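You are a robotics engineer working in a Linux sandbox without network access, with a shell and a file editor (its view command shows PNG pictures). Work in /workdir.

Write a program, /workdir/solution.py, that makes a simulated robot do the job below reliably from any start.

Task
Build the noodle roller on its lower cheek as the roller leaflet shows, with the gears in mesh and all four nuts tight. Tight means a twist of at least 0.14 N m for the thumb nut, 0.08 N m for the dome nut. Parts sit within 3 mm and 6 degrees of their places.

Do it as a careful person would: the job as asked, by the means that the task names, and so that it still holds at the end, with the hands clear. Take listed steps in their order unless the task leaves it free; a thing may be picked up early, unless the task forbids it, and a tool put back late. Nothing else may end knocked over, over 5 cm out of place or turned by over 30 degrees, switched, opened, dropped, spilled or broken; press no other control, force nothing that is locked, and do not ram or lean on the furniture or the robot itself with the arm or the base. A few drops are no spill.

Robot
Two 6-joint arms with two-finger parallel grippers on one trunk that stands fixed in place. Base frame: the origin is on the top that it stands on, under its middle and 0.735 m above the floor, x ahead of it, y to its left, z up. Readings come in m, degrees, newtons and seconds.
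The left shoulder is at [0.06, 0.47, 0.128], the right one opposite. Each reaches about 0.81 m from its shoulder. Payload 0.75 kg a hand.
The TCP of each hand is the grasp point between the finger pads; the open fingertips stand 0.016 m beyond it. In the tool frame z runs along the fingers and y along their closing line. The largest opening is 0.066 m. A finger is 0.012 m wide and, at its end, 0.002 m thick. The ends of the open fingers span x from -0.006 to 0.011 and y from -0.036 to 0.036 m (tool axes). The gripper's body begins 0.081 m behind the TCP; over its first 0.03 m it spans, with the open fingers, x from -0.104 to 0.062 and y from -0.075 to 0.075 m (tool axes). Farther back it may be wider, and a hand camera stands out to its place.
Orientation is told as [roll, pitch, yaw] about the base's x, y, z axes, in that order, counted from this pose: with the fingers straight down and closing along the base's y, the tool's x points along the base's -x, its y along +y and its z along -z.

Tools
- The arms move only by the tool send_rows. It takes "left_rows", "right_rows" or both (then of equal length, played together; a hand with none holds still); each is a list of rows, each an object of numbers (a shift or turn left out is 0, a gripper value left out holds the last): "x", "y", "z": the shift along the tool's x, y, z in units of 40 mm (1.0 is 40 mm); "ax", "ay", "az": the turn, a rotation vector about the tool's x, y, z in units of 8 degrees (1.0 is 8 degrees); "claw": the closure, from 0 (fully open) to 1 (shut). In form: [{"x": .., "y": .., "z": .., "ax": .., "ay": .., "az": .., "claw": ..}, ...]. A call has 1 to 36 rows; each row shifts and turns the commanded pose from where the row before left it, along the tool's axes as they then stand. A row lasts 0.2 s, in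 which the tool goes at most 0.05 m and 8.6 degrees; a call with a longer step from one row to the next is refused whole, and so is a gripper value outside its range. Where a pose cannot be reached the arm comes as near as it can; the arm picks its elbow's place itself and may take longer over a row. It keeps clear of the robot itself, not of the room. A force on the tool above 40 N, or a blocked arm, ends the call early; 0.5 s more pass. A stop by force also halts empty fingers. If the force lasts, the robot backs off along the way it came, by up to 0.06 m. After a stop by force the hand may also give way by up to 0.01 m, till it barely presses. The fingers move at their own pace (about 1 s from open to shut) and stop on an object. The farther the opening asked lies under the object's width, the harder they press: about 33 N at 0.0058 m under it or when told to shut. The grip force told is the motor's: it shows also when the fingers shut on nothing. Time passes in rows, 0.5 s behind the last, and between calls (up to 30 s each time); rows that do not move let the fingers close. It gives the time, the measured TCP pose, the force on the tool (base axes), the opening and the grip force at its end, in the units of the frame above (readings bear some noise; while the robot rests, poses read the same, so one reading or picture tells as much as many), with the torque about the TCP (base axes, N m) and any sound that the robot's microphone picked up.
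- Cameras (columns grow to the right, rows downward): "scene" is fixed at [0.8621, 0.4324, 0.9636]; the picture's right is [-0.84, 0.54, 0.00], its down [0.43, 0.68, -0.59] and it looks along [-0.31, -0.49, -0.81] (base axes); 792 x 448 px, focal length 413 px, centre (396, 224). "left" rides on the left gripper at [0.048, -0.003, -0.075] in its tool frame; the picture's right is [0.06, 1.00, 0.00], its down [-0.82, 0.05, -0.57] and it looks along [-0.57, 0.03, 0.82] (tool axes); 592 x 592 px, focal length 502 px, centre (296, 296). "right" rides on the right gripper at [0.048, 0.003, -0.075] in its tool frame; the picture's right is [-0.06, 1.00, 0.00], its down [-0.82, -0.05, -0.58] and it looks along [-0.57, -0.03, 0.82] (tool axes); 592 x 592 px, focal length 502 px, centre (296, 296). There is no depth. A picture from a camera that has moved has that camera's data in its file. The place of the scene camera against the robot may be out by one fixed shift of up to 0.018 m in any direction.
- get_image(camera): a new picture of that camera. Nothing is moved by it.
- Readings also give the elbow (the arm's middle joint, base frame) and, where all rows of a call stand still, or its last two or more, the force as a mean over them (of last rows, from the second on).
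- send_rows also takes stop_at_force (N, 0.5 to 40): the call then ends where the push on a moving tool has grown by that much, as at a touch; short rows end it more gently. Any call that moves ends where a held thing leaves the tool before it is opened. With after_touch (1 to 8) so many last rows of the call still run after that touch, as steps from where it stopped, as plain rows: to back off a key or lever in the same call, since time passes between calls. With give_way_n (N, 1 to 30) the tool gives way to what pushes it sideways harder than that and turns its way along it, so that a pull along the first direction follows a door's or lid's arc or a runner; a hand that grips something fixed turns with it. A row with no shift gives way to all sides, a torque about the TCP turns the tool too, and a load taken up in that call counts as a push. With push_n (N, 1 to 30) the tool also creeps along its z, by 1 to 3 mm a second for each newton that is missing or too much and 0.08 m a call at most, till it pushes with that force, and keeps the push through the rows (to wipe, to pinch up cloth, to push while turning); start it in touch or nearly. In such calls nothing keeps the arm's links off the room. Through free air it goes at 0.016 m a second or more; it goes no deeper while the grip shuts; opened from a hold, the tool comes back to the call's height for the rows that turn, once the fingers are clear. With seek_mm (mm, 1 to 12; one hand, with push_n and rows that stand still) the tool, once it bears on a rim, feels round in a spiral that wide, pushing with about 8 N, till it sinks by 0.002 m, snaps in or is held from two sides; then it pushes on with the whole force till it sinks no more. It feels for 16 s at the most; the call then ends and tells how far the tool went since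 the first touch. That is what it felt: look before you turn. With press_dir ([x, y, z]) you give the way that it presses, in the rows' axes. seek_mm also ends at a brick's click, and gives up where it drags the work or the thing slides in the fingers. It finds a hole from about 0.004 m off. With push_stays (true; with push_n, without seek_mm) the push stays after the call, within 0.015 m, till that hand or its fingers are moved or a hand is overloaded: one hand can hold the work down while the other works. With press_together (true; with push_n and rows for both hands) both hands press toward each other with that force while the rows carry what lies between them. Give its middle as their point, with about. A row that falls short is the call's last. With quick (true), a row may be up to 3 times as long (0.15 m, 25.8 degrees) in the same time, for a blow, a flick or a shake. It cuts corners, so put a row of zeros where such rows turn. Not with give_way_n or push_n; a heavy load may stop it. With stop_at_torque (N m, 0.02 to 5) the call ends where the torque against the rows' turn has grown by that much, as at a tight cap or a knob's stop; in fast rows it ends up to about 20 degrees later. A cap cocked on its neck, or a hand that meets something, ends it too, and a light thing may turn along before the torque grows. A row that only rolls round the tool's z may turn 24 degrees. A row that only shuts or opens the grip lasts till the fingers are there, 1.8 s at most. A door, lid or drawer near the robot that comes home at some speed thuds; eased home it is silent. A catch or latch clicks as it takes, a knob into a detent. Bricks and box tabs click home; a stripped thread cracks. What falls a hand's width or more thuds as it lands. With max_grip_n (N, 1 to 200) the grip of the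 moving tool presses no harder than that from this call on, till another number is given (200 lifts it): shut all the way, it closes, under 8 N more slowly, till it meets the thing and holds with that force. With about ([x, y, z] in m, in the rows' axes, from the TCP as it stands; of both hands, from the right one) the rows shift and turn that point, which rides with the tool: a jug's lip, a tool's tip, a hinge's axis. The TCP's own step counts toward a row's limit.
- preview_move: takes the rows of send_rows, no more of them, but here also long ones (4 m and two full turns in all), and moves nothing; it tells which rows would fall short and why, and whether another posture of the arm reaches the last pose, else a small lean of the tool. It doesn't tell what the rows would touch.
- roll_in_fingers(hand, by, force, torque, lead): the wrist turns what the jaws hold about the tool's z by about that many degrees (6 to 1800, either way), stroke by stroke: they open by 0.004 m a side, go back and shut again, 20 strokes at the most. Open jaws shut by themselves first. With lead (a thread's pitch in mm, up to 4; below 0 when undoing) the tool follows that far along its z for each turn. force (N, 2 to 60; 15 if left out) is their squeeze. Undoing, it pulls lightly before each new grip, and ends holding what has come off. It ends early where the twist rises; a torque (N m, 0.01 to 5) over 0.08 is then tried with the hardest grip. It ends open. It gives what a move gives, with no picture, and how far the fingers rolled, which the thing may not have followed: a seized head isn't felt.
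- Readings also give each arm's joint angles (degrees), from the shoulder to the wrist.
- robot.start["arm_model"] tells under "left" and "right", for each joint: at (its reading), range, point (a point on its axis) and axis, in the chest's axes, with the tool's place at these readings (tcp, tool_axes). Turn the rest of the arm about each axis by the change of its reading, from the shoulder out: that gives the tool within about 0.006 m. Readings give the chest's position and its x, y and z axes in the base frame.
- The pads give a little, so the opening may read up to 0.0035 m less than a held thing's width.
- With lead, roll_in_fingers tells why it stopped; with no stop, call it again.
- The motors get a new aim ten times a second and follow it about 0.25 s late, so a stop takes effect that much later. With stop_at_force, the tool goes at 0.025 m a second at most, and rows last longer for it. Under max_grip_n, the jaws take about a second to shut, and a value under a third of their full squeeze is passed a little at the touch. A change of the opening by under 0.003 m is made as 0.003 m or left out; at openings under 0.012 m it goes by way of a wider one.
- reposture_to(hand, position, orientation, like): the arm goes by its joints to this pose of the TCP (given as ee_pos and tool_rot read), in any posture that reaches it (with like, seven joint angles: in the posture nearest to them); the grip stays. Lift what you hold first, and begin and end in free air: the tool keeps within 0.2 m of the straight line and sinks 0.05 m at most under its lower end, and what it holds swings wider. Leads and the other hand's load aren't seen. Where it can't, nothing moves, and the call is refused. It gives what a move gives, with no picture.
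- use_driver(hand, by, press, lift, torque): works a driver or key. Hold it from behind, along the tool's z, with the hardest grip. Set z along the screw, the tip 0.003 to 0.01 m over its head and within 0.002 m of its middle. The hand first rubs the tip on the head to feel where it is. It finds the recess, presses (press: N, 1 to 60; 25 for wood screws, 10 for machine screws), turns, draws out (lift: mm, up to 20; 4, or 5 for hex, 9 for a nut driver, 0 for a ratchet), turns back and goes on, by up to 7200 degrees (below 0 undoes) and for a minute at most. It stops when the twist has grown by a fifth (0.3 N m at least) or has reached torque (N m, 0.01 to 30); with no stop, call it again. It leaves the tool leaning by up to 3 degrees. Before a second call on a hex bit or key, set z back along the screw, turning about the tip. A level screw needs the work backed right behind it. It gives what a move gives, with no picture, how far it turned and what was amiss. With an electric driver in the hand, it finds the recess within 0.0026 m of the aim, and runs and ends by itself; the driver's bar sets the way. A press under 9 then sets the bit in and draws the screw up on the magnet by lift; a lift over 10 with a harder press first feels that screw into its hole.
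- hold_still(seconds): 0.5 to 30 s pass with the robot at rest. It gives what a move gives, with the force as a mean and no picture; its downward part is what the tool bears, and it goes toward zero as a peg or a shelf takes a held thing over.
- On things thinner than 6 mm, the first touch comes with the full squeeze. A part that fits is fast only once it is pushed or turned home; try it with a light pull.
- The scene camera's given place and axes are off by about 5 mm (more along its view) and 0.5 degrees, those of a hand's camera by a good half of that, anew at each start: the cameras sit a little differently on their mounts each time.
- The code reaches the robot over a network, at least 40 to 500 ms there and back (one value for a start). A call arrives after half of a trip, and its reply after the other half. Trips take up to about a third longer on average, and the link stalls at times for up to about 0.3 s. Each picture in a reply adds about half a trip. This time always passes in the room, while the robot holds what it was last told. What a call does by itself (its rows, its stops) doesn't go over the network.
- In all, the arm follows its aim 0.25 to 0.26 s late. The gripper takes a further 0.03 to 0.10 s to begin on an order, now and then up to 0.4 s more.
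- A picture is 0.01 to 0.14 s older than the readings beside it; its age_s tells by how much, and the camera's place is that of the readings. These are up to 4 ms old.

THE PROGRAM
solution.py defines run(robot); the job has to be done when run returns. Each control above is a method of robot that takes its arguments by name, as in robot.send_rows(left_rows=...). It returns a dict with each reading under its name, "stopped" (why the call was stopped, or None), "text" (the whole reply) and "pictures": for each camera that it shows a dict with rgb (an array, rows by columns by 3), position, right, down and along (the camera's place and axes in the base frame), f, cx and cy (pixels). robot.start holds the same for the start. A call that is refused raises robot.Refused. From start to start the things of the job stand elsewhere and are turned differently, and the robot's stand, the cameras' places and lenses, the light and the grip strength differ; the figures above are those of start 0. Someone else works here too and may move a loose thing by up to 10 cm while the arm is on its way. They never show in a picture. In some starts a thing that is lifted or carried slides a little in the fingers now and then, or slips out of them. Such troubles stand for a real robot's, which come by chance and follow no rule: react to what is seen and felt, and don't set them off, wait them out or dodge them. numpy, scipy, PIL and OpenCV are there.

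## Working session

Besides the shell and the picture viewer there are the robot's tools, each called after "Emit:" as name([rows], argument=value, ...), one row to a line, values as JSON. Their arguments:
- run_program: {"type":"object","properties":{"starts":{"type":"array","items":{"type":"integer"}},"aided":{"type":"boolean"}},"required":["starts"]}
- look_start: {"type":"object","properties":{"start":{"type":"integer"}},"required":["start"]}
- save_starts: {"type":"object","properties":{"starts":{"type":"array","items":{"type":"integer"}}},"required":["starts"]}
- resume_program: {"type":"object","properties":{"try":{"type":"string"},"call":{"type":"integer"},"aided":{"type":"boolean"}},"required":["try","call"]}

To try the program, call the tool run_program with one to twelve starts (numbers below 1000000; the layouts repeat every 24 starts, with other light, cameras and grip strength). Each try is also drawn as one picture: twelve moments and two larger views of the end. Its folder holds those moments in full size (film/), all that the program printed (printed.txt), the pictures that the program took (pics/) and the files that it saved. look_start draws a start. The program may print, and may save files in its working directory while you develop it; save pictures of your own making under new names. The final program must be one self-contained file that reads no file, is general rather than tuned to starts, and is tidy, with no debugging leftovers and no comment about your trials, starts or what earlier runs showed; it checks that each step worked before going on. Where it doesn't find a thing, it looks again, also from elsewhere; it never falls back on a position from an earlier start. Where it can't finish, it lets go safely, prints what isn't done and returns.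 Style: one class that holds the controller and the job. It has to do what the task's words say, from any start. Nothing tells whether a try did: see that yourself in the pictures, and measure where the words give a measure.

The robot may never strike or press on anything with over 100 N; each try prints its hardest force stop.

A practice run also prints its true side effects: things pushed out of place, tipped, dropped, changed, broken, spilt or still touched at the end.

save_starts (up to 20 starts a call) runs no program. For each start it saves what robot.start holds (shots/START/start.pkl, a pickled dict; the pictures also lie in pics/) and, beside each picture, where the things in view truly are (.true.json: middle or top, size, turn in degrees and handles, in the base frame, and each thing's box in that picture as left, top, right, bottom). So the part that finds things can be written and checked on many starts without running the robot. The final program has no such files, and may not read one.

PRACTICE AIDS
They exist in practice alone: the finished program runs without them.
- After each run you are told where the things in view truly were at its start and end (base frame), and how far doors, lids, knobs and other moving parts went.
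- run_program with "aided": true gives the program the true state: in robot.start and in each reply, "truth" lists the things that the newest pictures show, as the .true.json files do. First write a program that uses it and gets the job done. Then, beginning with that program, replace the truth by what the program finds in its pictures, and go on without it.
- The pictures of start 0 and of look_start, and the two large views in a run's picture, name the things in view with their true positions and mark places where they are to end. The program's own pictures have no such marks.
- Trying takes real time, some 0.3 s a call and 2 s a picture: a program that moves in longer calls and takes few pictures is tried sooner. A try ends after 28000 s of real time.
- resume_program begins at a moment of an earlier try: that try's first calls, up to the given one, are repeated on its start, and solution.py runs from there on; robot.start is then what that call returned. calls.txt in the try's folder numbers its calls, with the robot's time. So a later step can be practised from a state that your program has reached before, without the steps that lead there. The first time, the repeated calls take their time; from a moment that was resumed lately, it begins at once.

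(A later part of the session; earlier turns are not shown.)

```bash
cd /workdir && cat src/e_finding.py src/f_planning.py
```

```text
    # ------------------------------------------------------------ finding parts

    def missing(self):
        return Counter(seat.kind for seat in SEATS) - Counter(part.kind for part in self.parts)

    def forget(self, part):
        self.parts = [other for other in self.parts if other is not part]

    def detect(self, views):
        """Adds the missing kinds of parts that the views show."""
        for view in views:
            colour = mat_colour(view, self.solids())
            view.mat = view.arm.mat = view.arm.mat if colour is None else colour
        peaks = tint_peaks(views, self.solids())
        for material, kinds in MATERIALS.items():
            for _, place in sorted(peaks[material][:9], key=lambda peak: distances(peak[1], self.leaflet) < 0.025):
                wanted = [kind for kind in kinds if kind in self.missing()]
                if wanted and clearance(place[None], 0, self.solids()[1:]) > 5 * MM:
                    inland = (np.abs(place - BOARD.pose[:3, 3]) < BOARD.half - 0.02)[:2].all()
                    self.recognise(wanted, views, place, 7 * MM, np.linspace(BOARD_TOP, 0, 1 if inland else 6))

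    def recognise(self, kinds, views, place, doubt, grounds):
        """Adds the one of these kinds that fits near a place, if any does; the usual attitudes are tried first."""
        best, solids = (0.0, None, None), self.solids()
        for stage, kind in product((0, 1), kinds):
            if best[0] < 0.67:
                shape, reach = SHAPES[kind], 0.35 * SHAPES[kind].radius + doubt
                fits = [search(shape, ATTITUDES[kind][stage], views, place, reach, solids, grounds)]
                if kind in TALL and stage == 0:
                    fits.append(search_standing(shape, views, place, reach, solids, grounds[0]))
                for pose, share in fits:
                    if share > best[0] and clearance(placed(pose, [shape.middle]), 0, solids) > MM:
                        best = share, kind, at_rest(shape, pose)
        LOG('detect', best[1], round(best[0], 2), place * 1e3)
        if best[0] > 0.59:
            self.add(*best[1:])

    def confirm(self, part, views):
        """Fits a loose part anew where it was last, and forgets it if it is not there."""
        seen, share = self.refit(part, part.pose, views, [5, 5, 5, 3, 3, 3])
        LOG('confirm', part.kind, DIFF(shift(*part.pose[:3, 3]), seen, part.pose), '%.2f' % share)
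        part.pose = at_rest(part.shape, seen)
        if share < part.least_share + 0.08:
            self.forget(part)

    def look_round(self, place, radius):
        """Pictures of a place from above and from both sides, by the nearer hand."""
        arm = min(self.arms.values(), key=lambda arm: norm(place - placed(arm.base, arm.shoulder)))
        self.park(self.other(arm))
        views = [self.look(arm, place, swing, slant, 0.24 + radius, lowest=0.07 + 1.8 * radius)
                 for swing, slant in ((0, 5), (55, 38), (-55, 38))]
        return [view for view in views if view]

    def refind(self, part):
        """Looks for a loose part at and round the place where it was last."""
        place = placed(part.pose, part.shape.middle) * (1, 1, 0)
        views = self.look_round(place + (0, 0, 0.025), part.shape.radius)
        self.confirm(part, views)
        if views and part.kind in self.missing():
            self.detect(views)
        for height in self.ledges(place):
            if part.kind in self.missing():
                spot = place + (0, 0, height + 0.01)
                sights = views if height < 0.06 else self.look_round(spot, part.shape.radius)
                self.recognise([part.kind], sights, spot, 0.04 - 0.2 * part.shape.radius, np.array([height]))

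    def ledges(self, place):
        """The heights of the flat tops round a place."""
        tops = [(solid.pose[2, 3] + solid.half[2], solid) for solid in self.solids()
                if not solid.round and solid.half[:2].min() > 0.012 and tilt_of(solid.pose) < 6]
        return sorted({round(top, 3) for top, solid in tops if distances(place + (0, 0, top), solid) < 0.035})

    def search_bench(self, turn):
        """Looks over the whole bench again, from other places in each turn, and finds the loose parts anew."""
        views = []
        for arm in self.arms.values():
            self.park(self.other(arm))
            side = -SIDE[arm.hand]
            for x, y, swing, slant in SURVEY:
                target = np.array([x + 45 * np.cos(2 * turn), side * y + 45 * np.sin(2 * turn), 15]) * MM
                views.append(self.look(arm, target, (-1) ** turn * side * swing, slant + 6, 0.36, lowest=0.21))
        views = [view for view in views if view]
        for part in self.parts:
            if part.home is None:
                middle = placed(part.pose, part.shape.middle)
                self.confirm(part, varied([view for view in views if in_sight(view, middle[None])[0]], middle, 5))
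        self.detect(views)

    # ------------------------------------------------------------ choosing grips

    def misgiving(self, tools):
        """What it costs to try attitudes of the hand again that have led to mishaps in this step."""
        return sum(4.0 * ((tools[..., :3, :3] * failed[:3, :3]).sum((-1, -2)) > 2.85) for failed in self.failures[1:])

    def stance(self, arm, tools, opening, solids, rise):
        """Joint angles for tool poses that the hand has to leave straight upward, and what speaks against each."""
        joints, raised = self.solve(arm, tools), self.solve(arm, shift(z=rise) @ tools)
        margin = np.minimum(self.margin(arm, joints), self.margin(arm, raised))
        slope, upward = np.abs(tools[:, 2, 1]), tools[:, 2, 2]
        lowest = (tools[:, 2, :3] @ HAND_CORNERS.T).min(1) + tools[:, 2, 3]
        cost = 25 / (np.abs(margin) + 3) + 12 * slope + 4 * (1 + upward) + self.misgiving(tools)
        cost[(margin < 0) | (slope > 0.5) | (upward > 0.1) | (lowest < 2 * MM)] = np.inf
        return Record(arm=arm, joints=joints, raised=raised, cost=cost, opening=opening, solids=solids, crowding={})

    def crowding(self, stance, index):
        """What the things around add to the cost of one of a stance's poses, and of the way up from it."""
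        if index not in stance.crowding:
            cost = 0.0
            for joints, wanted in zip(np.linspace(stance.joints[index], stance.raised[index], 3), (0.5, 1, 1.5)):
                hand = stance.arm, joints, stance.solids, stance.opening
                room = self.room(*hand, caution=3.5)
                tight = room < 0 and (room < -0.015 or self.room(*hand, caution=wanted) < 0)
                if tight and (room < -0.015 or self.room(*hand, caution=wanted / 2) < 0):
                    cost = np.inf
                    break
                cost = max(cost, TIGHT_COST * tight - 0.5 * room / MM)
            stance.crowding[index] = cost
        return stance.crowding[index]

    def easiest(self, stance, bound=np.inf):
        """The cost and the number of a stance's best pose; the number is None if no cost is under the bound."""
        best = None
        for index in np.argsort(stance.cost):
            if stance.cost[index] >= bound:
                break
            if stance.cost[index] + self.crowding(stance, index) < bound:
                bound, best = stance.cost[index] + stance.crowding[index], index
        return bound, best

    def grips(self, arm, part, site, pose, rise):
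        """The stance for a site's grips, with the part in a pose."""
        key = arm.hand, id(site), pose.tobytes()
        if key not in self.stances:
            solids = self.solids(part) + solids_at(pose, part.shape.solids)
            self.stances[key] = self.stance(arm, pose @ site.tools, site.width + JAW_PLAY, solids, rise)
        return self.stances[key]

    def transfer(self, part, start, goal=None, bound=np.inf):
        """The best way to bring a part to a pose, or else to its seat, in one grip; None if none is under the bound."""
        end, rise = (self.seat_pose(part), part.seat.depth + HOVER) if goal is None else (goal, LIFT)
        keyed = goal is None or part.shape.period == 360
        turns, plan = np.arange(0, 360, keyed * part.shape.period or 10), None
        for site, arm in product(GRIP_SITES[part.kind], self.arms.values()):
            if site is JOURNAL and max(tilt_of(start), tilt_of(end)) > 25:
                continue
            take = self.grips(arm, part, site, start, LIFT)
            costs = take.cost + site.cost + site.blindness * (goal is None)
            first = np.flatnonzero(costs < bound)
            if not len(first):
                continue
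            put = self.grips(arm, part, site, end, rise)
            first, turn = grid(first, turns)
            last = (first + turn * len(AZIMUTHS) // 360) % len(AZIMUTHS)
            costs = costs[first] + put.cost[last] + abs(take.joints[first] - put.joints[last])[:, 5] / 80
            for k in np.argsort(costs):
                if costs[k] >= bound:
                    break
                known = costs[k] + put.crowding.get(last[k], 0)
                if known < bound and known + self.crowding(take, first[k]) < bound:
                    cost = costs[k] + take.crowding[first[k]] + self.crowding(put, last[k])
                    if cost < bound:
                        bound, plan = cost, Record(cost=cost, part=part, arm=arm, site=site, tool=site.tools[first[k]],
                                                   turn=spin("z", turn[k]), goal=goal)
        return plan

    def free_spots(self, part):
        """Roomy places on the board, the best first; by turns they are handy for one arm, the other, and both."""
        x, y = grid(np.arange(-0.03, 0.215, 0.01), np.arange(-0.33, 0.335, 0.01))
        spots, cramped, chosen = np.c_[x, y, np.full_like(x, BOARD_TOP)], 0, []
        things = [solid for solid in self.solids(part) if solid is not self.fixtures[0]]
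        for height, wanted, weight in ((0.005, part.shape.radius + 0.03, 10), (0.11, 0.095, 2)):
            room = np.min([distances(spots + (0, 0, height), solid) for solid in things], axis=0)
            cramped += weight * np.maximum(wanted - room, 0)
        far = [abs(norm((spots - placed(arm.base, arm.shoulder))[:, :2]) - 0.45) for arm in self.arms.values()]
        for strain in (*far, np.maximum(*far)) * 5:
            chosen.append(spots[(cramped + strain).argmin()])
            cramped += norm(spots - chosen[-1]) < 0.045
        return chosen

    def resting_places(self, part):
        """Poses in which the part can be set down, each with the upright pose at the same place and its cost."""
        own = [shift(*np.array(place) * MM) for kind, place in KIT_PLACES if kind == part.kind and kind != "sleeve"]
        places = [Record(pose=pose, upright=None, cost=REGRIP_COST) for pose in own]
        for rank, spot in enumerate(self.free_spots(part)):
            poses = [resting(part.shape, attitude, spot) for attitude in RESTS[part.kind]]
            for pose in poses:
                if tilt_of(pose) < 45:
                    places.append(Record(pose=pose, upright=None, cost=REGRIP_COST + 7 * (rank > 2)))
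                elif rank <= 2:
                    places.append(Record(pose=pose, upright=(own + poses)[0], cost=2 * REGRIP_COST))
        return sorted(places, key=lambda place: place.cost)

    def choose(self, seat):
        """The next move toward filling a seat: straight there, or to where the part can be gripped better; or None."""
        self.stances, best = {}, Record(cost=HOPELESS, part=None)
        parts = [part for part in self.parts if part.kind == seat.kind and part.home is None]
        for part in parts:
            part.seat, part.turn = seat, np.eye(4)
            part.mate = min(self.fitted(seat.mate), key=lambda mate: norm((mate.home - seat.pose)[:3, 3]))
            best = self.transfer(part, part.pose, None, best.cost) or best
        for part in parts:
            for place in self.resting_places(part) if best.cost > REGRIP_COST + 5 else []:
                first = self.transfer(part, part.pose, place.pose, best.cost - place.cost - 2)
                sequels = [(None, 0)] + (place.upright is not None) * [(place.upright, 2 * REGRIP_COST)]
                for end, more in sequels if first else []:
                    so_far = first.cost + place.cost + more
                    second = self.transfer(part, place.pose, end, best.cost - so_far)
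                    if second:
                        best, first.cost = first, so_far + second.cost
                        break
        return best if best.part else None

    def later_cost(self, part, pose):
        """What it will cost to take a part from this pose once the assembly has grown up to its step."""
        step = max(k for k, seat in enumerate(SEATS) if seat.kind == part.kind)
        grown = [solid for seat in SEATS[:step] for solid in solids_at(seat.pose, SHAPES[seat.kind].solids)]
        cost = HOPELESS
        for site, arm in product(GRIP_SITES[part.kind], self.arms.values()):
            stance = self.stance(arm, pose @ site.tools, site.width + JAW_PLAY, self.solids(part) + grown, LIFT)
            stance.cost += site.cost
            cost, _ = self.easiest(stance, cost)
            if cost < REGRIP_COST:
                break
        return cost

    def rescue(self):
        """A move that takes a part from where the growing assembly would bar the way to it; or None."""
        self.stances = {}
        for part in self.parts:
            cost = self.later_cost(part, part.pose) if part.home is None and part.kind != "upper cheek" else 0
            for place in self.resting_places(part) if cost > TIGHT_COST else []:
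                plan = self.transfer(part, part.pose, place.pose, cost - place.cost)
                if plan and self.later_cost(part, place.pose) < REGRIP_COST:
                    return plan
        return None

    # ------------------------------------------------------------ choosing how to turn nuts

    def over_nut(self, nut, attitude, height, bite):
        """The tool pose whose axis goes through a nut at this height, with the fingertips a bite past its top."""
        middle = placed(self.seat_pose(nut), (0, 0, height + THREADS[nut.kind].top - 4.5 * MM))
        return shift(*middle) @ attitude @ shift(z=bite + 4.5 * MM * attitude[..., 2, 2] - FINGERTIP[2])

    def stroke(self, nut, stance, height, solids, firm=False):
        """The best stroke for a nut at this height: a tool pose, and the angles between which it can turn clockwise.

        A light stroke rolls the wrist; a firm one swings the whole hand round the nut's own axis.
        """
        def leeway(angles):
            swung = about(self.seat_pose(nut)[:3, 3], spin("z", -angles)) @ tool
            tools, reached = swung if firm else tool @ spin("z", angles), 0
            for angle, joints, slope in zip(angles, self.solve(arm, tools), np.abs(tools[:, 2, 1])):
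                if (slope > min(0.3, (2 * bite - 7 * MM) / width) or self.margin(arm, joints) < 0
                        or self.room(arm, joints + SAG, solids, width + JAW_PLAY, caution=0.5) < 0):
                    break
                reached = angle
            return reached

        arm, width = stance.arm, THREADS[nut.kind].width
        turns, best = np.linspace(0, 24 if firm else 47, 9), Record(worth=0, length=0)
        for bite in BITES:
            if best.length < 2 * turns[-1]:
                tool = self.over_nut(nut, stance.attitude, height, bite) @ shift(-(2.5 if firm else 1.5) * MM)
                first, last = leeway(-turns), leeway(turns)
                worth = (last - first) * (bite + 10 * MM)
                if worth > best.worth:
                    best = Record(worth=worth, tool=tool, first=first, last=last, length=last - first)
        return best

    def upright_attitudes(self, nut):
        """For each arm and several directions, the least lean at which it reaches the nut; the least come first."""
        found, leans = [], np.arange(0, 50)
        for arm, swing in product(self.arms.values(), (0, -15, 15, -30, 30, -50, 50)):
            attitudes = leaning(heading(nut.pose[:3, 3] - placed(arm.base, arm.shoulder)) + swing, leans)
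            tools = self.over_nut(nut, attitudes, 0, 8 * MM) @ spin("z", 180)
            elbow = self.solve(arm, tools)[:, 2] - max(arm.offsets[2], 0)
            raised = self.solve(arm, shift(z=8 * MM) @ tools @ shift(z=-HOVER))
            for index in np.flatnonzero((elbow > np.where(leans < 10, 55, 34)) & (self.margin(arm, raised) > 0))[:1]:
                found.append((leans[index] + abs(swing) / 50, arm, attitudes[index]))
        return sorted(found, key=lambda entry: entry[0])

    def knob_hold(self, arm, more_solids):
        """A hand's best grip on the crank's knob; its cost is infinite if there is none."""
        (crank,) = self.fitted("crank")
        holds = self.stance(arm, crank.pose @ KNOB.tools, KNOB.width + JAW_PLAY, self.solids() + more_solids, LIFT)
        cost, index = self.easiest(holds)
        return Record(cost=cost, arm=arm, tool=KNOB.tools[index or 0], joints=holds.joints[index or 0])

    def nut_stance(self, nut):
        """How a hand best stands over a nut, and for the dome nut how the other one holds the crank meanwhile."""
        best = Record(cost=np.inf)
        for cost, arm, attitude in self.upright_attitudes(nut):
            solids, hold = self.solids(nut), None
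            if nut.kind == "dome nut" and cost + 11 < best.cost:
                tool = self.over_nut(nut, attitude, 0, 8 * MM)
                rolling = solids_at(tool, ROLLING_HAND) + self.body(arm, self.solve(arm, tool))[-1:]
                hold = self.knob_hold(self.other(arm), rolling)
                cost += hold.cost
                solids += self.body(hold.arm, hold.joints, KNOB.width + JAW_PLAY)
            for roll in (180, 0, 135, 225, 90, 270, 45, 315):
                stance = Record(arm=arm, attitude=attitude @ spin("z", roll), hold=hold, rise=MM, twists=[],
                                drags=[WRIST_DRAG] * 3, cost=cost + 4 * abs(np.sin(np.radians(roll))))
                if stance.cost + 11 < best.cost and abs(stance.attitude[2, 1]) < 0.15:
                    light, firm = (self.stroke(nut, stance, 0, solids, firm).worth for firm in (False, True))
                    stance.cost += 20 / light + 2 / firm + self.misgiving(stance.attitude) if light * firm else np.inf
                    best = min(best, stance, key=lambda option: option.cost)
        if best.cost == np.inf:
            raise Trouble(f"there is no room to turn the {nut.kind}")
        return best
```

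```bash
cd /workdir && cat src/g_handling.py src/h_nuts.py
```

```text
    # ------------------------------------------------------------ handling parts

    def refit(self, part, pose, views, spread, pivot=None):
        pivot = shift(*placed(pose, part.shape.middle)) if pivot is None else pivot
        return track(part.shape, pose, views, pivot, spread, self.solids(part), part.least_share + 0.25)

    def play(self, arm, part):
        """The freedom of a part between a hand's fingers, just let go by them, or on its thread."""
        ahead, axis = unit(np.cross(self.tool(arm)[:3, 1], part.pose[:3, 2])), part.pose[:3, 2]
        pivot = frame(np.c_[ahead, np.cross(axis, ahead), axis], placed(part.pose, part.site.centre))
        yaw = 4 if part.shape.period else 0.01
        if part.home is not None:
            return pivot, [0.8, 0.8, yaw, 0.5, 0.5, 2]
        return pivot, [0.5, 2, yaw, 2, 0.4, 1.5] if part.holder else [1.5, 1.5, yaw, 0.9, 0.9, 3]

    def check_grip(self, arm, *views):
        """Sees how the part lies in the fingers; tells whether it is seen there."""
        part, tool = arm.held, self.tool(arm)
        part.pose = tool @ part.grip
        pivot, spread = self.play(arm, part)
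        seen, share = self.refit(part, part.pose, views, spread, pivot)
        LOG('grip', part.kind, DIFF(pivot, seen, part.pose), '%.2f' % share, arm.width)
        part.pose, part.grip = seen, inverse(tool) @ seen
        return share > part.least_share

    def pick(self, plan):
        arm, part = plan.arm, plan.part
        self.make_way(arm, part.pose @ plan.tool)
        self.open_for(arm, part.pose @ plan.tool, plan.site.width)
        self.travel(arm, self.solve(arm, shift(z=LIFT) @ part.pose @ plan.tool))
        self.glide(arm, shift(z=LIFT - 8 * MM) @ part.pose @ plan.tool)
        yaw = 3 if part.shape.period or 5 < tilt_of(part.pose) < 175 else 0.01
        seen, share = self.refit(part, part.pose, [self.snapshot(arm)], [0.01, 0.01, yaw, 2, 2, 0.1])
        LOG('pick', part.kind, plan.arm.hand, 'L%d' % ((180 - tilt_of(plan.tool)) * np.sign(plan.tool[2, 0])), 'c%d' % plan.cost, 'stage' if plan.goal is not None else '', (seen - part.pose)[:3, 3] * 1e3, '%.2f' % share)
        if share < part.least_share - 0.08:
            raise Trouble(f"the {part.kind} is not where it was")
        part.pose, part.site, part.turn = seen, plan.site, plan.turn
        self.grasp(arm, part, plan.tool)
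        tool = self.tool(arm)
        self.glide(arm, shift(z=LIFT) @ tool, 5 * MM)
        if (self.tool(arm) - tool)[2, 3] < LIFT / 4:
            self.glide(arm, tool, push=0)
            self.release(arm)
            raise Trouble(f"the {part.kind} is stuck")
        if not self.check_grip(arm, self.snapshot(arm)):
            raise Trouble(f"the {part.kind} is not seen in the fingers")

    def grasp(self, arm, part, tool):
        """Comes down to a tool pose given in the part's frame, and shuts the fingers there."""
        self.glide(arm, shift(z=3 * MM) @ part.pose @ tool)
        self.settle(arm, shift(z=0.7 * MM) @ part.pose @ tool)
        self.jaws(arm, 0)
        if not -3.2 * MM < arm.width - part.site.width < 2 * MM:
            raise Trouble(f"the fingers missed the {part.kind}")
        off = placed(inverse(self.tool(arm)) @ part.pose, part.site.centre) - placed(inverse(tool), part.site.centre)
        part.grip = shift(*off * (1, 0, 1)) @ inverse(tool)
        arm.held, part.holder = part, arm

    def release(self, arm):
        """Lets go of the part and rises from it."""
        part = arm.held
        self.glide(arm, self.tool(arm), push=0)
        part.pose = self.tool(arm) @ part.grip
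        self.jaws(arm, part.site.width + JAW_PLAY)
        arm.held = part.holder = None
        self.glide(arm, shift(z=LIFT) @ self.tool(arm))

    def set_down(self, arm, goal):
        """Puts the held part down on the bench and sees how it has come to rest."""
        part, tool = arm.held, goal @ inverse(arm.held.grip)
        self.make_way(arm, tool)
        self.travel(arm, self.solve(arm, shift(z=LIFT) @ tool))
        self.check_grip(arm, self.snapshot(arm))
        if "roller" in part.kind and tilt_of(goal) < 1:
            self.settle(arm, shift(z=17 * MM) @ goal @ inverse(part.grip), part.grip[:3, 3])
            self.sink(arm, goal, 1.5 * MM, 8)
        else:
            lowest = [placed(pose, part.shape.points)[:, 2].min() for pose in (goal, tool @ part.grip)]
            tool = shift(z=lowest[0] - lowest[1]) @ tool
            self.glide(arm, shift(z=4 * MM) @ tool)
            self.glide(arm, tool, 2 * MM, push=1.5)
        self.release(arm)
        self.refind(part)

    def put_aside(self, arm):
        """Sets the held part down wherever its present grip allows."""
        part = arm.held
        turns = spin("z", np.arange(0, 360, 360 if part.shape.period == 360 else 15))
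        goals = np.vstack([place.pose @ turns for place in self.resting_places(part)])
        stance = self.stance(arm, goals @ inverse(part.grip), part.site.width + JAW_PLAY, self.solids(), LIFT)
        stance.cost += REGRIP_COST * 2 * (tilt_of(goals) > 45)
        _, index = self.easiest(stance)
        if index is None:
            raise Trouble(f"there is no place to put the {part.kind} down")
        self.set_down(arm, goals[index])

    # ------------------------------------------------------------ assembling

    def fitted(self, kind=None):
        return [part for part in self.parts if part.home is not None and kind in (None, part.kind)]

    def locate_assembly(self, views, members):
        """Follows the assembly, which may have slid in its nest or ridden up on a peg of it."""
        framework = [member for member in members if member.kind in FRAMEWORK]
        others = self.solids(*framework) + [solid for arm in self.arms.values() if arm.held
                                            for solid in solids_at(self.tool(arm) @ arm.held.grip, arm.held.shape.solids)]
        pose, share = track(joined(framework), self.assembly, views, self.assembly @ shift(*ASSEMBLY_MIDDLE),
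                            [1, 1, 3, 3, 3, 1], others, 0.55, gain=0.22)
        LOG(quiet=(share < .55 or tilt_of(pose) > 1) and LOG('ASSEMBLY', '%.2f' % share, DIFF(shift(*ASSEMBLY_MIDDLE), pose, np.eye(4))))
        level = shift(*placed(pose, ASSEMBLY_MIDDLE)[:2]) @ spin("z", yaw_of(pose)) @ shift(*-ASSEMBLY_MIDDLE[:2])
        self.assembly = level if tilt_of(pose) < 1.5 else pose
        for member in members:
            member.pose = self.assembly @ member.home
        return share

    def inspect(self, arm, part):
        """Fits the assembly and a part at it to the pictures of both hands.

        All ends up as this arm sees it; the other camera gets a motion of its own. Returns the share seen of the part.
        """
        views = [self.snapshot(arm), self.snapshot(self.other(arm))]
        members = [member for member in self.fitted() if member is not part]
        self.locate_assembly(views, members)
        if part.holder:
            self.check_grip(arm, *views)
        else:
            (pivot, spread), goal = self.play(arm, part), self.seat_pose(part)
            guesses = part.pose, shift(z=(part.pose - goal)[2, 3] * (part.kind in THREADS)) @ goal
            part.pose, _ = max((self.refit(part, guess, views, spread, pivot) for guess in guesses), key=lambda fit: fit[1])
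        middle = self.assembly @ shift(*ASSEMBLY_MIDDLE)
        freedoms = [self.play(arm, part), (middle, [0.3, 0.3, 1, 1.5, 1.5, 0.7]), (middle, [0.3, 0.3, 0.3, 1, 1, 1])]
        views[1].movers, movers = [2], [[0]]
        LOG(quiet=(P0 := part.pose, V0 := views[1].pose))
        for member in members:
            turning = member.kind in TURNING
            movers.append([1])
            if turning or member is part.mate:
                movers[-1] = [len(freedoms), 1]
                freedoms.append((member.pose, [0.25, 0.25, 5 if turning else 0.01, 0.2, 0.2, 0.1]))
        for sharpness, reaches in ((1, (6, 5, 4, 3)), (4, (4, 3, 2, 2))):
            close = closeups(views, placed(part.pose, part.shape.middle), 0.2, sharpness)
            bodies = [(body.shape, body.pose, numbers) for body, numbers in zip([part] + members, movers)]
            motions = fit_bodies(bodies, freedoms, close, reaches, self.solids(part, *members))
            for body, numbers in zip([part] + members, movers):
                body.pose = moved(body.pose, motions, numbers)
            self.assembly = motions[1] @ self.assembly
            for view in views + close:
                view.pose = inverse(moved(np.eye(4), motions, view.movers)) @ view.pose
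        for member in members:
            member.home = member.home @ spin("z", yaw_of(inverse(self.assembly @ member.home) @ member.pose))
        if part.holder:
            part.grip = inverse(self.tool(arm)) @ part.pose
        share = agreement(part.shape, part.pose, close, self.solids(part))
        LOG('see', DIFF(freedoms[0][0], part.pose, P0), '%.2f' % share, 'A', DIFF(middle, self.assembly, np.eye(4)), 'O', DIFF(middle, views[1].pose, V0)[3:], 'M', (part.mate.pose @ inverse(self.assembly @ part.mate.home) @ part.pose - part.pose)[:2, 3] * 1e3)
        return share

    @staticmethod
    def seat_pose(part):
        """Where the part is to end, going by how its mate stands now."""
        pose = part.mate.pose @ inverse(part.mate.home) @ part.seat.pose @ part.turn
        return pose @ spin("z", wrapped(yaw_of(part.mate.pose) - yaw_of(pose), 90) if part.kind in KEYED else 0)

    def height(self, arm, goal):
        return (self.tool(arm) @ arm.held.grip - goal)[2, 3]

    def lower(self, arm, goal, stride, push=0, sway=0):
        """Takes the held part a stride down toward its goal, swaying it round with the wrist; returns its height."""
        tool, point, height = goal @ inverse(arm.held.grip), arm.held.grip[:3, 3], self.height(arm, goal)
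        count = 13 if sway else 2 + int(stride / (6 * MM))
        heights = np.linspace(height, max(height - stride, -MM), count + 1)[1:]
        path = np.array(self.line(arm, shift(z=heights) @ tool, point))
        phase = np.arange(count) * 2 * np.pi / 5
        circle_round = np.c_[np.cos(phase), np.sin(phase)] * sway * np.sqrt(np.sin(np.linspace(0.3, np.pi, count)).clip(0))[:, None]
        path[:, 3:5] += circle_round @ np.linalg.pinv(jacobian(arm, path[0], point)[3:5, 3:5]).T
        self.follow(arm, path, push=push)
        LOG(' low %.0f %d %.1f' % (stride * 1e3, push, sway * 1e3), (self.tool(arm) @ arm.held.grip - goal)[:3, 3] * 1e3)
        return self.height(arm, goal)

    def hover(self, arm, depth):
        """Brings the held part to just over this height above its seat, looking until both stay as they were seen."""
        part = arm.held
        for _ in range(4):
            tool = self.seat_pose(part) @ inverse(part.grip)
            self.glide(arm, shift(z=depth + 9 * MM) @ tool, point=part.grip[:3, 3])
            if self.inspect(arm, part) < part.least_share - 0.05:
                raise Trouble(f"the {part.kind} is not seen in the fingers")
            distance, angle = gap(tool, self.seat_pose(part) @ inverse(part.grip))
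            if distance < 3 * MM and angle < 3:
                break
        joints = self.solve(arm, self.seat_pose(part) @ inverse(part.grip))
        if self.margin(arm, joints) < -6 or self.room(arm, joints, self.solids(), arm.width, caution=0) < -4 * MM:
            raise Trouble(f"the {part.kind} has shifted too far in the fingers")
        self.settle(arm, shift(z=depth + 3 * MM) @ self.seat_pose(part) @ inverse(part.grip), part.grip[:3, 3])

    def sink(self, arm, goal, until, hardest):
        """Lowers the part to a height, pushing harder and swaying where it sticks; tells whether it got there."""
        part, height, push = arm.held, self.height(arm, goal), 0
        while height > until and push <= hardest:
            stride = 30 * MM if part.kind == "sleeve" and height < part.seat.depth - 10 * MM else 8 * MM
            before, height = height, self.lower(arm, goal, *((2 * MM, push, 1.3 * MM) if push else (stride,)))
            push = 0 if before - height > (2 * MM if push else 0.6 * stride) else 2 * push or 2
        return height <= until

    def enter(self, arm, depth):
        """Takes the held part a little way into or onto what it meets at this height above its seat."""
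        for _ in range(5):
            self.hover(arm, depth)
            if self.sink(arm, self.seat_pose(arm.held), depth - 3 * MM, 4):
                return
        raise Trouble(f"the {arm.held.kind} does not enter")

    def mesh(self, arm):
        """Turns the second gear, and its roller with it, until its teeth drop between those of the first."""
        gear, (first,) = arm.held, self.fitted("gear")
        if not self.sink(arm, self.seat_pose(gear), 19 * MM, 16):
            return
        for trial in (0, 0, 4, -4, 8, -8):
            self.inspect(arm, gear)
            phase = yaw_of(first.home) + yaw_of(inverse(self.assembly) @ gear.pose)
            turn = spin("z", yaw_of(inverse(self.seat_pose(gear)) @ gear.pose) + wrapped(15 - phase, 30) + trial)
            LOG('mesh', phase, yaw_of(turn))
            gear.mate.home, gear.mate.pose = gear.mate.home @ turn, gear.mate.pose @ turn
            self.glide(arm, shift(z=13 * MM) @ self.seat_pose(gear) @ inverse(gear.grip), point=gear.grip[:3, 3], push=0)
            if self.sink(arm, self.seat_pose(gear), 7 * MM, 4):
                return

    def book(self, part, doubt=0.0):
        """Counts a part as fitted if it stands in its seat, or a nut at the start of its thread; tells whether it does."""
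        off = (part.pose - self.seat_pose(part))[:3, 3]
        LOG('seated', part.kind, off * 1e3, 'yaw %.1f' % yaw_of(inverse(self.seat_pose(part)) @ part.pose))
        if norm(off[:2]) < 2 * MM + doubt and off[2] < part.seat.spare + doubt:
            turn = spin("z", yaw_of(inverse(self.assembly @ part.seat.pose) @ part.pose))
            part.home = shift(z=off[2] * (part.kind in THREADS)) @ part.seat.pose @ turn
        return part.home is not None

    def insert(self, arm):
        """Puts the held part into its seat; a nut goes as far as the start of its thread."""
        part = arm.held
        way = shift(z=np.linspace(part.seat.depth + HOVER, 0, 4)) @ self.seat_pose(part) @ inverse(part.grip)
        self.make_way(arm, *way)
        self.travel(arm, self.solve(arm, way[0]))
        self.enter(arm, part.seat.depth)
        if part.kind == "upper cheek":
            self.enter(arm, ROD_ENDS)
        if part.kind == "gear" and self.fitted("gear"):
            self.mesh(arm)
        for hardest in (8, 16, 16):
            if not arm.held:
                self.grasp(arm, part, inverse(part.grip))
            self.sink(arm, self.seat_pose(part), part.seat.spare, hardest)
            self.release(arm)
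            if self.inspect(arm, part) < 0.35 or norm((part.pose - self.seat_pose(part))[:2, 3]) > 3 * MM:
                break
            if self.book(part):
                return
        raise Trouble(f"the {part.kind} does not go home")

    def find_on_mate(self, part):
        """Sees whether a part that got away over its seat has slid onto its mate."""
        goal = self.seat_pose(part)
        if norm((part.pose - goal)[:2, 3]) > 0.015:
            return False
        views = self.look_round(placed(goal, part.shape.middle), part.shape.radius)
        spread = [2, 2, 4 if part.shape.period else 0.01, 1, 1, 3]
        guesses = shift(z=np.arange(0, min(part.seat.depth, 0.03), 0.008)) @ goal
        pose, share = max((self.refit(part, guess, views, spread) for guess in guesses), key=lambda fit: fit[1])
        LOG('on mate', part.kind, (pose - goal)[:3, 3] * 1e3, '%.2f' % share)
        if share < part.least_share + 0.1 or norm((pose - goal)[:2, 3]) > 4 * MM:
            return False
        part.pose = pose
        self.book(part, doubt=MM)
        return True

    # ------------------------------------------------------------ screwing

    def wrist_torque(self, arm):
        """How hard the wrist is turning clockwise."""
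        return -forward(arm, arm.told)[:3, 2] @ self.reply[f"{arm.hand}_torque"]

    def nut_height(self, arm, nut):
        """Sees how far above its seat the nut stands."""
        nut.pose = shift(z=(nut.home - nut.seat.pose)[2, 3]) @ self.seat_pose(nut)
        share = self.inspect(arm, nut)
        off = (nut.pose - self.seat_pose(nut))[:3, 3]
        LOG('height', off * 1e3, 'was %.1f' % ((nut.home - nut.seat.pose)[2, 3] * 1e3))
        if share < 0.3 or norm(off[:2]) > 3 * MM:
            raise Trouble(f"the {nut.kind} is not seen on its thread")
        nut.home = shift(z=max(off[2], 0)) @ nut.seat.pose
        return max(off[2], 0)

    def begin_stroke(self, nut, stance, height, firm=False):
        """Brings the open jaws round the nut, ready for a stroke, and returns that stroke."""
        arm = stance.arm
        stroke = self.stroke(nut, stance, height, self.obstacles(arm, nut), firm)
        if not stroke.length:
            raise Trouble(f"there is no room to turn the {nut.kind}")
        swung_back = about(self.seat_pose(nut)[:3, 3], spin("z", -stroke.first))
        start = (swung_back if firm else shift(z=-stance.rise)) @ stroke.tool
        depth = (inverse(start) @ self.tool(arm))[2, 3]
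        if depth < -7 * MM:
            self.open_for(arm, start, THREADS[nut.kind].width)
            self.settle(arm, start @ shift(z=depth))
        self.glide(arm, start, 16 * MM)
        self.settle(arm, start)
        LOG('stroke %d %d' % (stroke.first, stroke.last), 'bite %.1f' % (stroke.worth / stroke.length * 1e3 - 10), 'q3 %d' % arm.told[2], 'rise %.1f' % (stance.rise * 1e3))
        return stroke

    def run_down(self, nut, stance, height):
        """Turns the nut some way down with a light grip; tells whether it should be on its seat by now.

        The jaws shut only a little below its width, so they cannot shove it if they lose it.
        """
        arm, thread = stance.arm, THREADS[nut.kind]
        target = height - 3 * MM if height > 3.5 * MM else -0.3 * MM
        stroke, rises = self.begin_stroke(nut, stance, max(target, 0)), []
        aim = self.aim_for(arm, self.solve(arm, shift(z=-stance.rise) @ stroke.tool))
        first, last = aim @ spin("z", [stroke.first, stroke.last])
        while height > target and len(rises) < 16:
            self.send(arm, [thread.width + JAW_PLAY, first, thread.width - 3.5 * MM, last], max_grip_n=8)
            strayed = (self.tool(arm) - stroke.tool)[:3, 3]
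            rises.append(strayed[2])
            LOG(' roll T%d' % (1e3 * self.wrist_torque(arm)), 'w%.1f' % (arm.width * 1e3), self.reply[arm.hand + '_grip_force'], strayed * 1e3)
            if arm.width < thread.width - 2.3 * MM:
                break
            height += stance.attitude[2, 2] * thread.pitch * stroke.length / 360
            nut.home = shift(z=max(height, 0)) @ nut.seat.pose
            if abs(sum(rises[-2:])) > 6 * MM or norm(strayed[:2]) > 3 * MM:
                break
        stance.rise = np.clip(stance.rise + sum(rises) / (len(rises) + 2), -2 * MM, 3 * MM)
        self.send(arm, [thread.width + JAW_PLAY, aim @ spin("z", stroke.first / 3)], max_grip_n=200)
        stance.drags.append(0.01 - self.wrist_torque(arm))
        return height <= 0

    @staticmethod
    def is_tight(twists, wanted):
        """Whether the last of these noisy readings show a twist; the fewer they are, the further they must exceed it."""
        counts = np.arange(1, len(twists) + 1)
        margins = np.where(counts < 24, 0.17 / np.sqrt(counts), 0)
        return (np.cumsum(twists[::-1]) / counts > wanted + margins)[1:].any()

    def tighten(self, nut, stance):
        """Twists the nut with the hardest grip; tells whether it has come tight."""
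        arm, thread, twists = stance.arm, THREADS[nut.kind], stance.twists
        for _ in range(4):
            stroke, turned, tight = self.begin_stroke(nut, stance, 0, firm=True), 0, False
            self.jaws(arm, thread.width - JAW_PLAY)
            centre = placed(inverse(self.tool(arm)) @ self.seat_pose(nut), (0, 0, thread.top - 4.5 * MM))
            while not tight and turned < stroke.length and arm.width > thread.width - 3 * MM:
                step = min(5 if sum(twists[-2:]) > thread.twist else 8, stroke.length - turned + 2)
                swing = about(placed(self.tool(arm), centre), spin("z", -step))
                self.glide(arm, swing @ self.tool(arm), 14 * MM, centre, push=0)
                if turned:
                    twists.append((self.wrist_torque(arm) - np.median(stance.drags)) / -stance.attitude[2, 2])
                LOG(' twist %d - %d' % (self.wrist_torque(arm) * 1e3, np.median(stance.drags) * 1e3), 'w%.1f' % (arm.width * 1e3), (placed(self.tool(arm), centre) - placed(self.seat_pose(nut), (0, 0, thread.top - 4.5 * MM))) * 1e3)
                turned, tight = turned + step, self.is_tight(twists, thread.twist)
            self.jaws(arm, thread.width + JAW_PLAY)
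            if tight or turned < stroke.length:
                break
        return tight

    def hold_knob(self, hold, nut):
        arm, (crank,) = hold.arm, self.fitted("crank")
        self.make_way(arm, crank.pose @ hold.tool)
        self.jaws(arm, KNOB.width + JAW_PLAY)
        self.travel(arm, self.solve(arm, shift(z=LIFT) @ crank.pose @ hold.tool))
        self.nut_height(arm, nut)
        self.glide(arm, shift(z=3 * MM) @ crank.pose @ hold.tool)
        self.settle(arm, crank.pose @ hold.tool)
        self.jaws(arm, 0, max_grip_n=12)
        if abs(arm.width - KNOB.width) > 3 * MM:
            raise Trouble("the fingers missed the crank's knob")
        self.glide(arm, self.tool(arm), push=0)

    def leave_knob(self, arm, nut):
        self.jaws(arm, KNOB.width + JAW_PLAY, max_grip_n=200)
        self.make_way(arm, *shift(z=[0, LIFT]) @ self.tool(arm))
        self.glide(arm, shift(z=LIFT) @ self.tool(arm))
        self.nut_height(arm, nut)

    def aim_crank(self, nut):
        """Swings the crank by its knob to where the leaflet shows it."""
        def swing():
            angle = np.clip(wrapped(yaw_of(crank.seat.pose) - yaw_of(crank.home)), -20, 20)
            knobs = (crank.pose @ spin("z", [0, angle]) @ shift(*KNOB.centre))[:, :3, 3]
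            return angle, shift(*knobs[1] - knobs[0])

        (crank,) = self.fitted("crank")
        for _ in range(6):
            angle, motion = swing()
            LOG('crank off %.1f' % angle)
            if abs(angle) < 3:
                return
            at_end = solids_at(inverse(motion), self.solids(crank))
            hold = min((self.knob_hold(arm, at_end) for arm in self.arms.values()), key=lambda hold: hold.cost)
            if hold.cost == np.inf:
                break
            self.hold_knob(hold, nut)
            angle, motion = swing()
            self.glide(hold.arm, motion @ self.tool(hold.arm), 3 * MM, push=0)
            for part in self.fitted():
                if part.kind in TURNING:
                    part.home = part.home @ spin("z", angle * np.sign(part.home[1, 3]))
            self.leave_knob(hold.arm, nut)
        raise Trouble("the crank cannot be turned to its place")

    def screw(self, nut):
        """Runs a nut down its thread and tightens it; for the dome nut, the other hand keeps the crank from turning."""
        stance = self.nut_stance(nut)
        arm, height = stance.arm, (nut.home - nut.seat.pose)[2, 3]
        tool = self.over_nut(nut, stance.attitude, height, 8 * MM)
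        LOG('screw', arm.hand, '%d' % (180 - tilt_of(tool)), 'c%d' % stance.cost)
        if stance.hold:
            self.hold_knob(stance.hold, nut)
        else:
            self.make_way(arm, *tool @ spin("z", (-135, -45, 45, 135)))
        self.jaws(arm, THREADS[nut.kind].width + JAW_PLAY, max_grip_n=200)
        self.travel(arm, self.solve(arm, tool @ shift(z=-HOVER)))
        heights, seated = [], False
        while True:
            if stance.hold and stance.hold.arm.width < KNOB.width - 3 * MM:
                raise Trouble("the crank's knob has slipped out of the fingers")
            heights.append(self.nut_height(arm, nut))
            if len(heights) > 7 and min(heights[-7:]) > min(heights[:-7]) - 0.3 * MM:
                raise Trouble(f"the {nut.kind} does not come tight")
            try:
                if seated and heights[-1] < 0.8 * MM and self.tighten(nut, stance):
                    break
                seated = self.run_down(nut, stance, heights[-1])
            except Trouble:
                if not any(words in self.reply["text"] for words in ("left the tool", "out of reach")):
                    raise
                self.jaws(arm, THREADS[nut.kind].width + JAW_PLAY, max_grip_n=200)
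                self.regain(arm)
        self.glide(arm, tool @ shift(z=-HOVER))
        if self.nut_height(arm, nut) > 1.5 * MM:
            raise Trouble(f"the {nut.kind} has jammed above its seat")
        nut.home, nut.tight = nut.seat.pose, True
        if stance.hold:
            self.leave_knob(stance.hold.arm, nut)
```

```bash
cd /workdir && cat src/i_job.py exp/full.py dev/hooks.py dev/build.sh
```

```text
    # ------------------------------------------------------------ the sequence

    def recover(self):
        """After a mishap: frees both hands, and sees where the part in work has got to."""
        for arm in self.arms.values():
            part, arm.friction, arm.doubt = arm.held, np.zeros((6, 2)), FRICTION_DOUBT
            if part:
                self.jaws(arm, 0)
                part.pose = self.tool(arm) @ part.grip
                if arm.width < 2 * MM:
                    arm.held = part.holder = None
            elif self.reply[f"{arm.hand}_grip_force"] > 2:
                self.jaws(arm, arm.width + JAW_PLAY)
            self.regain(arm)
        part = self.in_work
        if part and part.holder:
            self.put_aside(part.holder)
        elif part and part.home is None and not (part.seat and self.find_on_mate(part)):
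            self.refind(part)
        self.in_work = None

    def next_move(self, seat):
        plan = seat.kind == "upper cheek" and self.rescue() or self.choose(seat)
        if plan is None:
            self.search_bench(len(self.failures) + 1)
            plan = self.choose(seat)
        if plan is None:
            raise Trouble(f"no {seat.kind} is found within reach")
        return plan

    def fill(self, seat):
        """Carries out one step of the leaflet, trying anew after a mishap."""
        self.failures, part, troubled = [], None, False
        for _ in range(MISHAPS + 10):
            try:
                if troubled:
                    self.recover()
                troubled = False
                if part is None or part.home is None:
                    plan = self.next_move(seat)
                    part = self.in_work = plan.part
                    self.pick(plan)
                    if plan.goal is not None:
                        self.set_down(plan.arm, plan.goal @ plan.turn)
                        continue
                    self.insert(plan.arm)
                if seat.kind in THREADS and not part.tight:
                    LOG(quiet=CHECK(self, 'screw'))
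                    self.screw(part)
                if seat.kind == "dome nut":
                    self.aim_crank(part)
                return
            except (Trouble, self.robot.Refused) as trouble:
                LOG('TROUBLE', trouble)
                self.failures.append(self.tool(self.last_moved))
                if len(self.failures) > MISHAPS:
                    raise
                troubled = True
        raise Trouble(f"the {seat.kind} cannot be brought to its seat")

    def withdraw(self):
        """Lets go of everything and takes both hands away."""
        for step in (self.recover, *[lambda arm=arm: self.park(arm) for arm in self.arms.values()] * 2):
            try:
                step()
            except (Trouble, self.robot.Refused) as trouble:
                LOG('TROUBLE', trouble)
                continue

    def run(self):
        left_to_do = list(SEATS)
        try:
            self.find_bench()
            for arm in self.arms.values():
                self.survey(arm)
            self.detect(self.views)
            while left_to_do:
                self.fill(left_to_do[0])
                left_to_do.pop(0)
        except (Trouble, self.robot.Refused) as trouble:
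            print(f"Stopped, as {trouble}. Not fitted: {', '.join(seat.kind for seat in left_to_do)}.")
        self.withdraw()


def run(robot):
    RollerBuilder(robot).run()
CAP = 200
RES = {}
def run(robot):
    try:
        if START in RES: job = RESUME(robot, RES[START])
        else:
            job = RollerBuilder(Spy(robot)); job.find_bench()
            for arm in job.arms.values(): job.survey(arm)
            job.detect(job.views); LOG(job.missing())
        for p in job.fitted():
            if p.kind in THREADS and not p.tight: job.in_work = p; job.screw(p)
        for st in SEATS[len(job.fitted()) - 4:]:
            CHECK(job, st.kind); job.fill(st)
        LOG('DONE')
    except Exception: LOG(_tb.format_exc())
    CHECK(job, 'end'); job.withdraw()


# ======== DEV HOOKS ========
import pickle as _pk, time as _time, traceback as _tb, os as _os
np.set_printoptions(linewidth=220, suppress=True, precision=2)
cv2.setNumThreads(1)
_LOG = open('log.txt', 'w', buffering=1)
CAP = 1e9; _T0 = _time.time()
class Spy:
    def __init__(s, robot, n=0):
        s.r, s.start, s.Refused, s.n, s.f, s.clock, s.truth = robot, robot.start, robot.Refused, n, open('calls.pk', 'wb'), 0, robot.start.get('truth')
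        global SPY; SPY = s
        _pk.dump(('start', {}, {a: b for a, b in robot.start.items() if a != 'pictures'}), s.f)
    def __getattr__(s, name):
        def call(**k):
            if _time.time() - _T0 > CAP * 60 and not s.__dict__.get('capped'): s.capped = 1; raise TimeoutError('cap')
            o = getattr(s.r, name)(**k); o['wall'] = _time.time() - _T0; s.n += 1; s.clock = o.get('clock', s.clock)
            if 'truth' in o and name == 'get_image': s.truth = o['truth']
            _pk.dump((name, k, {a: b for a, b in o.items() if a != 'pictures'}), s.f); s.f.flush()
            odd = [l for l in o['text'].split('\n') if not l.startswith(('stops so far', 'hardest press', 'clock', 'left_', 'right_', 'chest', 'left joints', 'right joints'))]
            if name != 'get_image' and (odd or o['stopped']): LOG('  !!', name, odd or o['stopped'])
            return o
        return call
def LOG(*a): print(f'[{SPY.n} {SPY.clock:.0f}s]', *a, file=_LOG)
def _keep(view, name, **more):
    cv2.imwrite(name + '.jpg', view.rgb[..., ::-1], [cv2.IMWRITE_JPEG_QUALITY, 97, cv2.IMWRITE_JPEG_SAMPLING_FACTOR, cv2.IMWRITE_JPEG_SAMPLING_FACTOR_444])
    view.name = _os.path.abspath(name)
    _pk.dump({**{k: v for k, v in vars(view).items() if k not in ('rgb', 'free')}, 'free': cv2.imencode('.png', view.free)[1], 'truth': SPY.truth, **more}, open(name + '.pk', 'wb'))
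_snapshot = RollerBuilder.snapshot
def _snap(self, arm):
    view = _snapshot(self, arm)
    _os.makedirs('v', exist_ok=True)
    light = Record(**{**vars(view), 'arm': Record(**{**vars(arm), 'held': None, 'sightings': None})})
    _keep(light, f'v/{SPY.n:04d}', parts=[{k: v for k, v in vars(p).items() if k not in ('shape', 'holder', 'seat', 'mate', 'site')} | {'held': bool(p.holder)} for p in self.parts], fixtures=self.fixtures[len(FIXTURES):], base=self.base)
    view.name = light.name
    return view
RollerBuilder.snapshot = _snap

def CHECK(job, name):
    r = job.robot; job.robot = None; job.stances = {}; V = job.views, job.scene
    if name != 'surveyed': job.views, job.scene = [], None
    job.reply = {a: b for a, b in job.reply.items() if a != 'pictures'}
    class P(_pk.Pickler):
        def persistent_id(s, o):
            for k, sh in SHAPES.items():
                if o is sh: return ('shape', k)
            if isinstance(o, Record) and hasattr(o, 'blindness'): return ('site', *next((k, i) for k, l in GRIP_SITES.items() for i, s in enumerate(l) if s is o))
            if isinstance(o, np.ndarray) and o.dtype == np.uint8 and o.size > 1e5:
                return ('img', cv2.imencode('.jpg' if o.ndim == 3 else '.png', o, [cv2.IMWRITE_JPEG_QUALITY, 97, cv2.IMWRITE_JPEG_SAMPLING_FACTOR, cv2.IMWRITE_JPEG_SAMPLING_FACTOR_444] if o.ndim == 3 else [])[1].tobytes())
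    with open(f'state_{SPY.n}.pk', 'wb') as f: P(f).dump(vars(job))
    job.robot = r; job.views, job.scene = V; LOG('CHECK', name)
def RESUME(robot, path):
    class U(_pk.Unpickler):
        def persistent_load(s, i): return SHAPES[i[1]] if i[0] == 'shape' else GRIP_SITES[i[1]][i[2]] if i[0] == 'site' else cv2.imdecode(np.frombuffer(i[1], np.uint8), -1)
    job = RollerBuilder.__new__(RollerBuilder); vars(job).update(U(open('/workdir/runs/' + path + '.pk', 'rb')).load())
    job.robot = Spy(robot, int(path.rsplit('_', 1)[1])); old = [a.told for a in job.arms.values()]
    if 'left_ee_pos' in robot.start: job.read(robot.start)
    LOG('resumed', np.array([a.told for a in job.arms.values()]) - old)
    return job
_log0 = LOG
def LOG(*a, quiet=None):
    if a: _log0(*a)
def DIFF(pivot, a, b): return untwist(inverse(pivot) @ a @ inverse(b) @ pivot) * np.repeat([57.3, 1e3], 3)
START = int(_os.getcwd().rsplit('start', 1)[1]) if 'start' in _os.getcwd() else -1
#!/bin/bash
# build.sh [experiment.py]  -> solution.py (without argument: the final file, LOG lines stripped)
cd /workdir
if [ -n "$1" ]; then cat src/*.py dev/hooks.py "$1" > solution.py; else cat src/*.py | grep -v '^ *LOG(' > solution.py; fi
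python3 -m py_compile solution.py && wc -l solution.py
```

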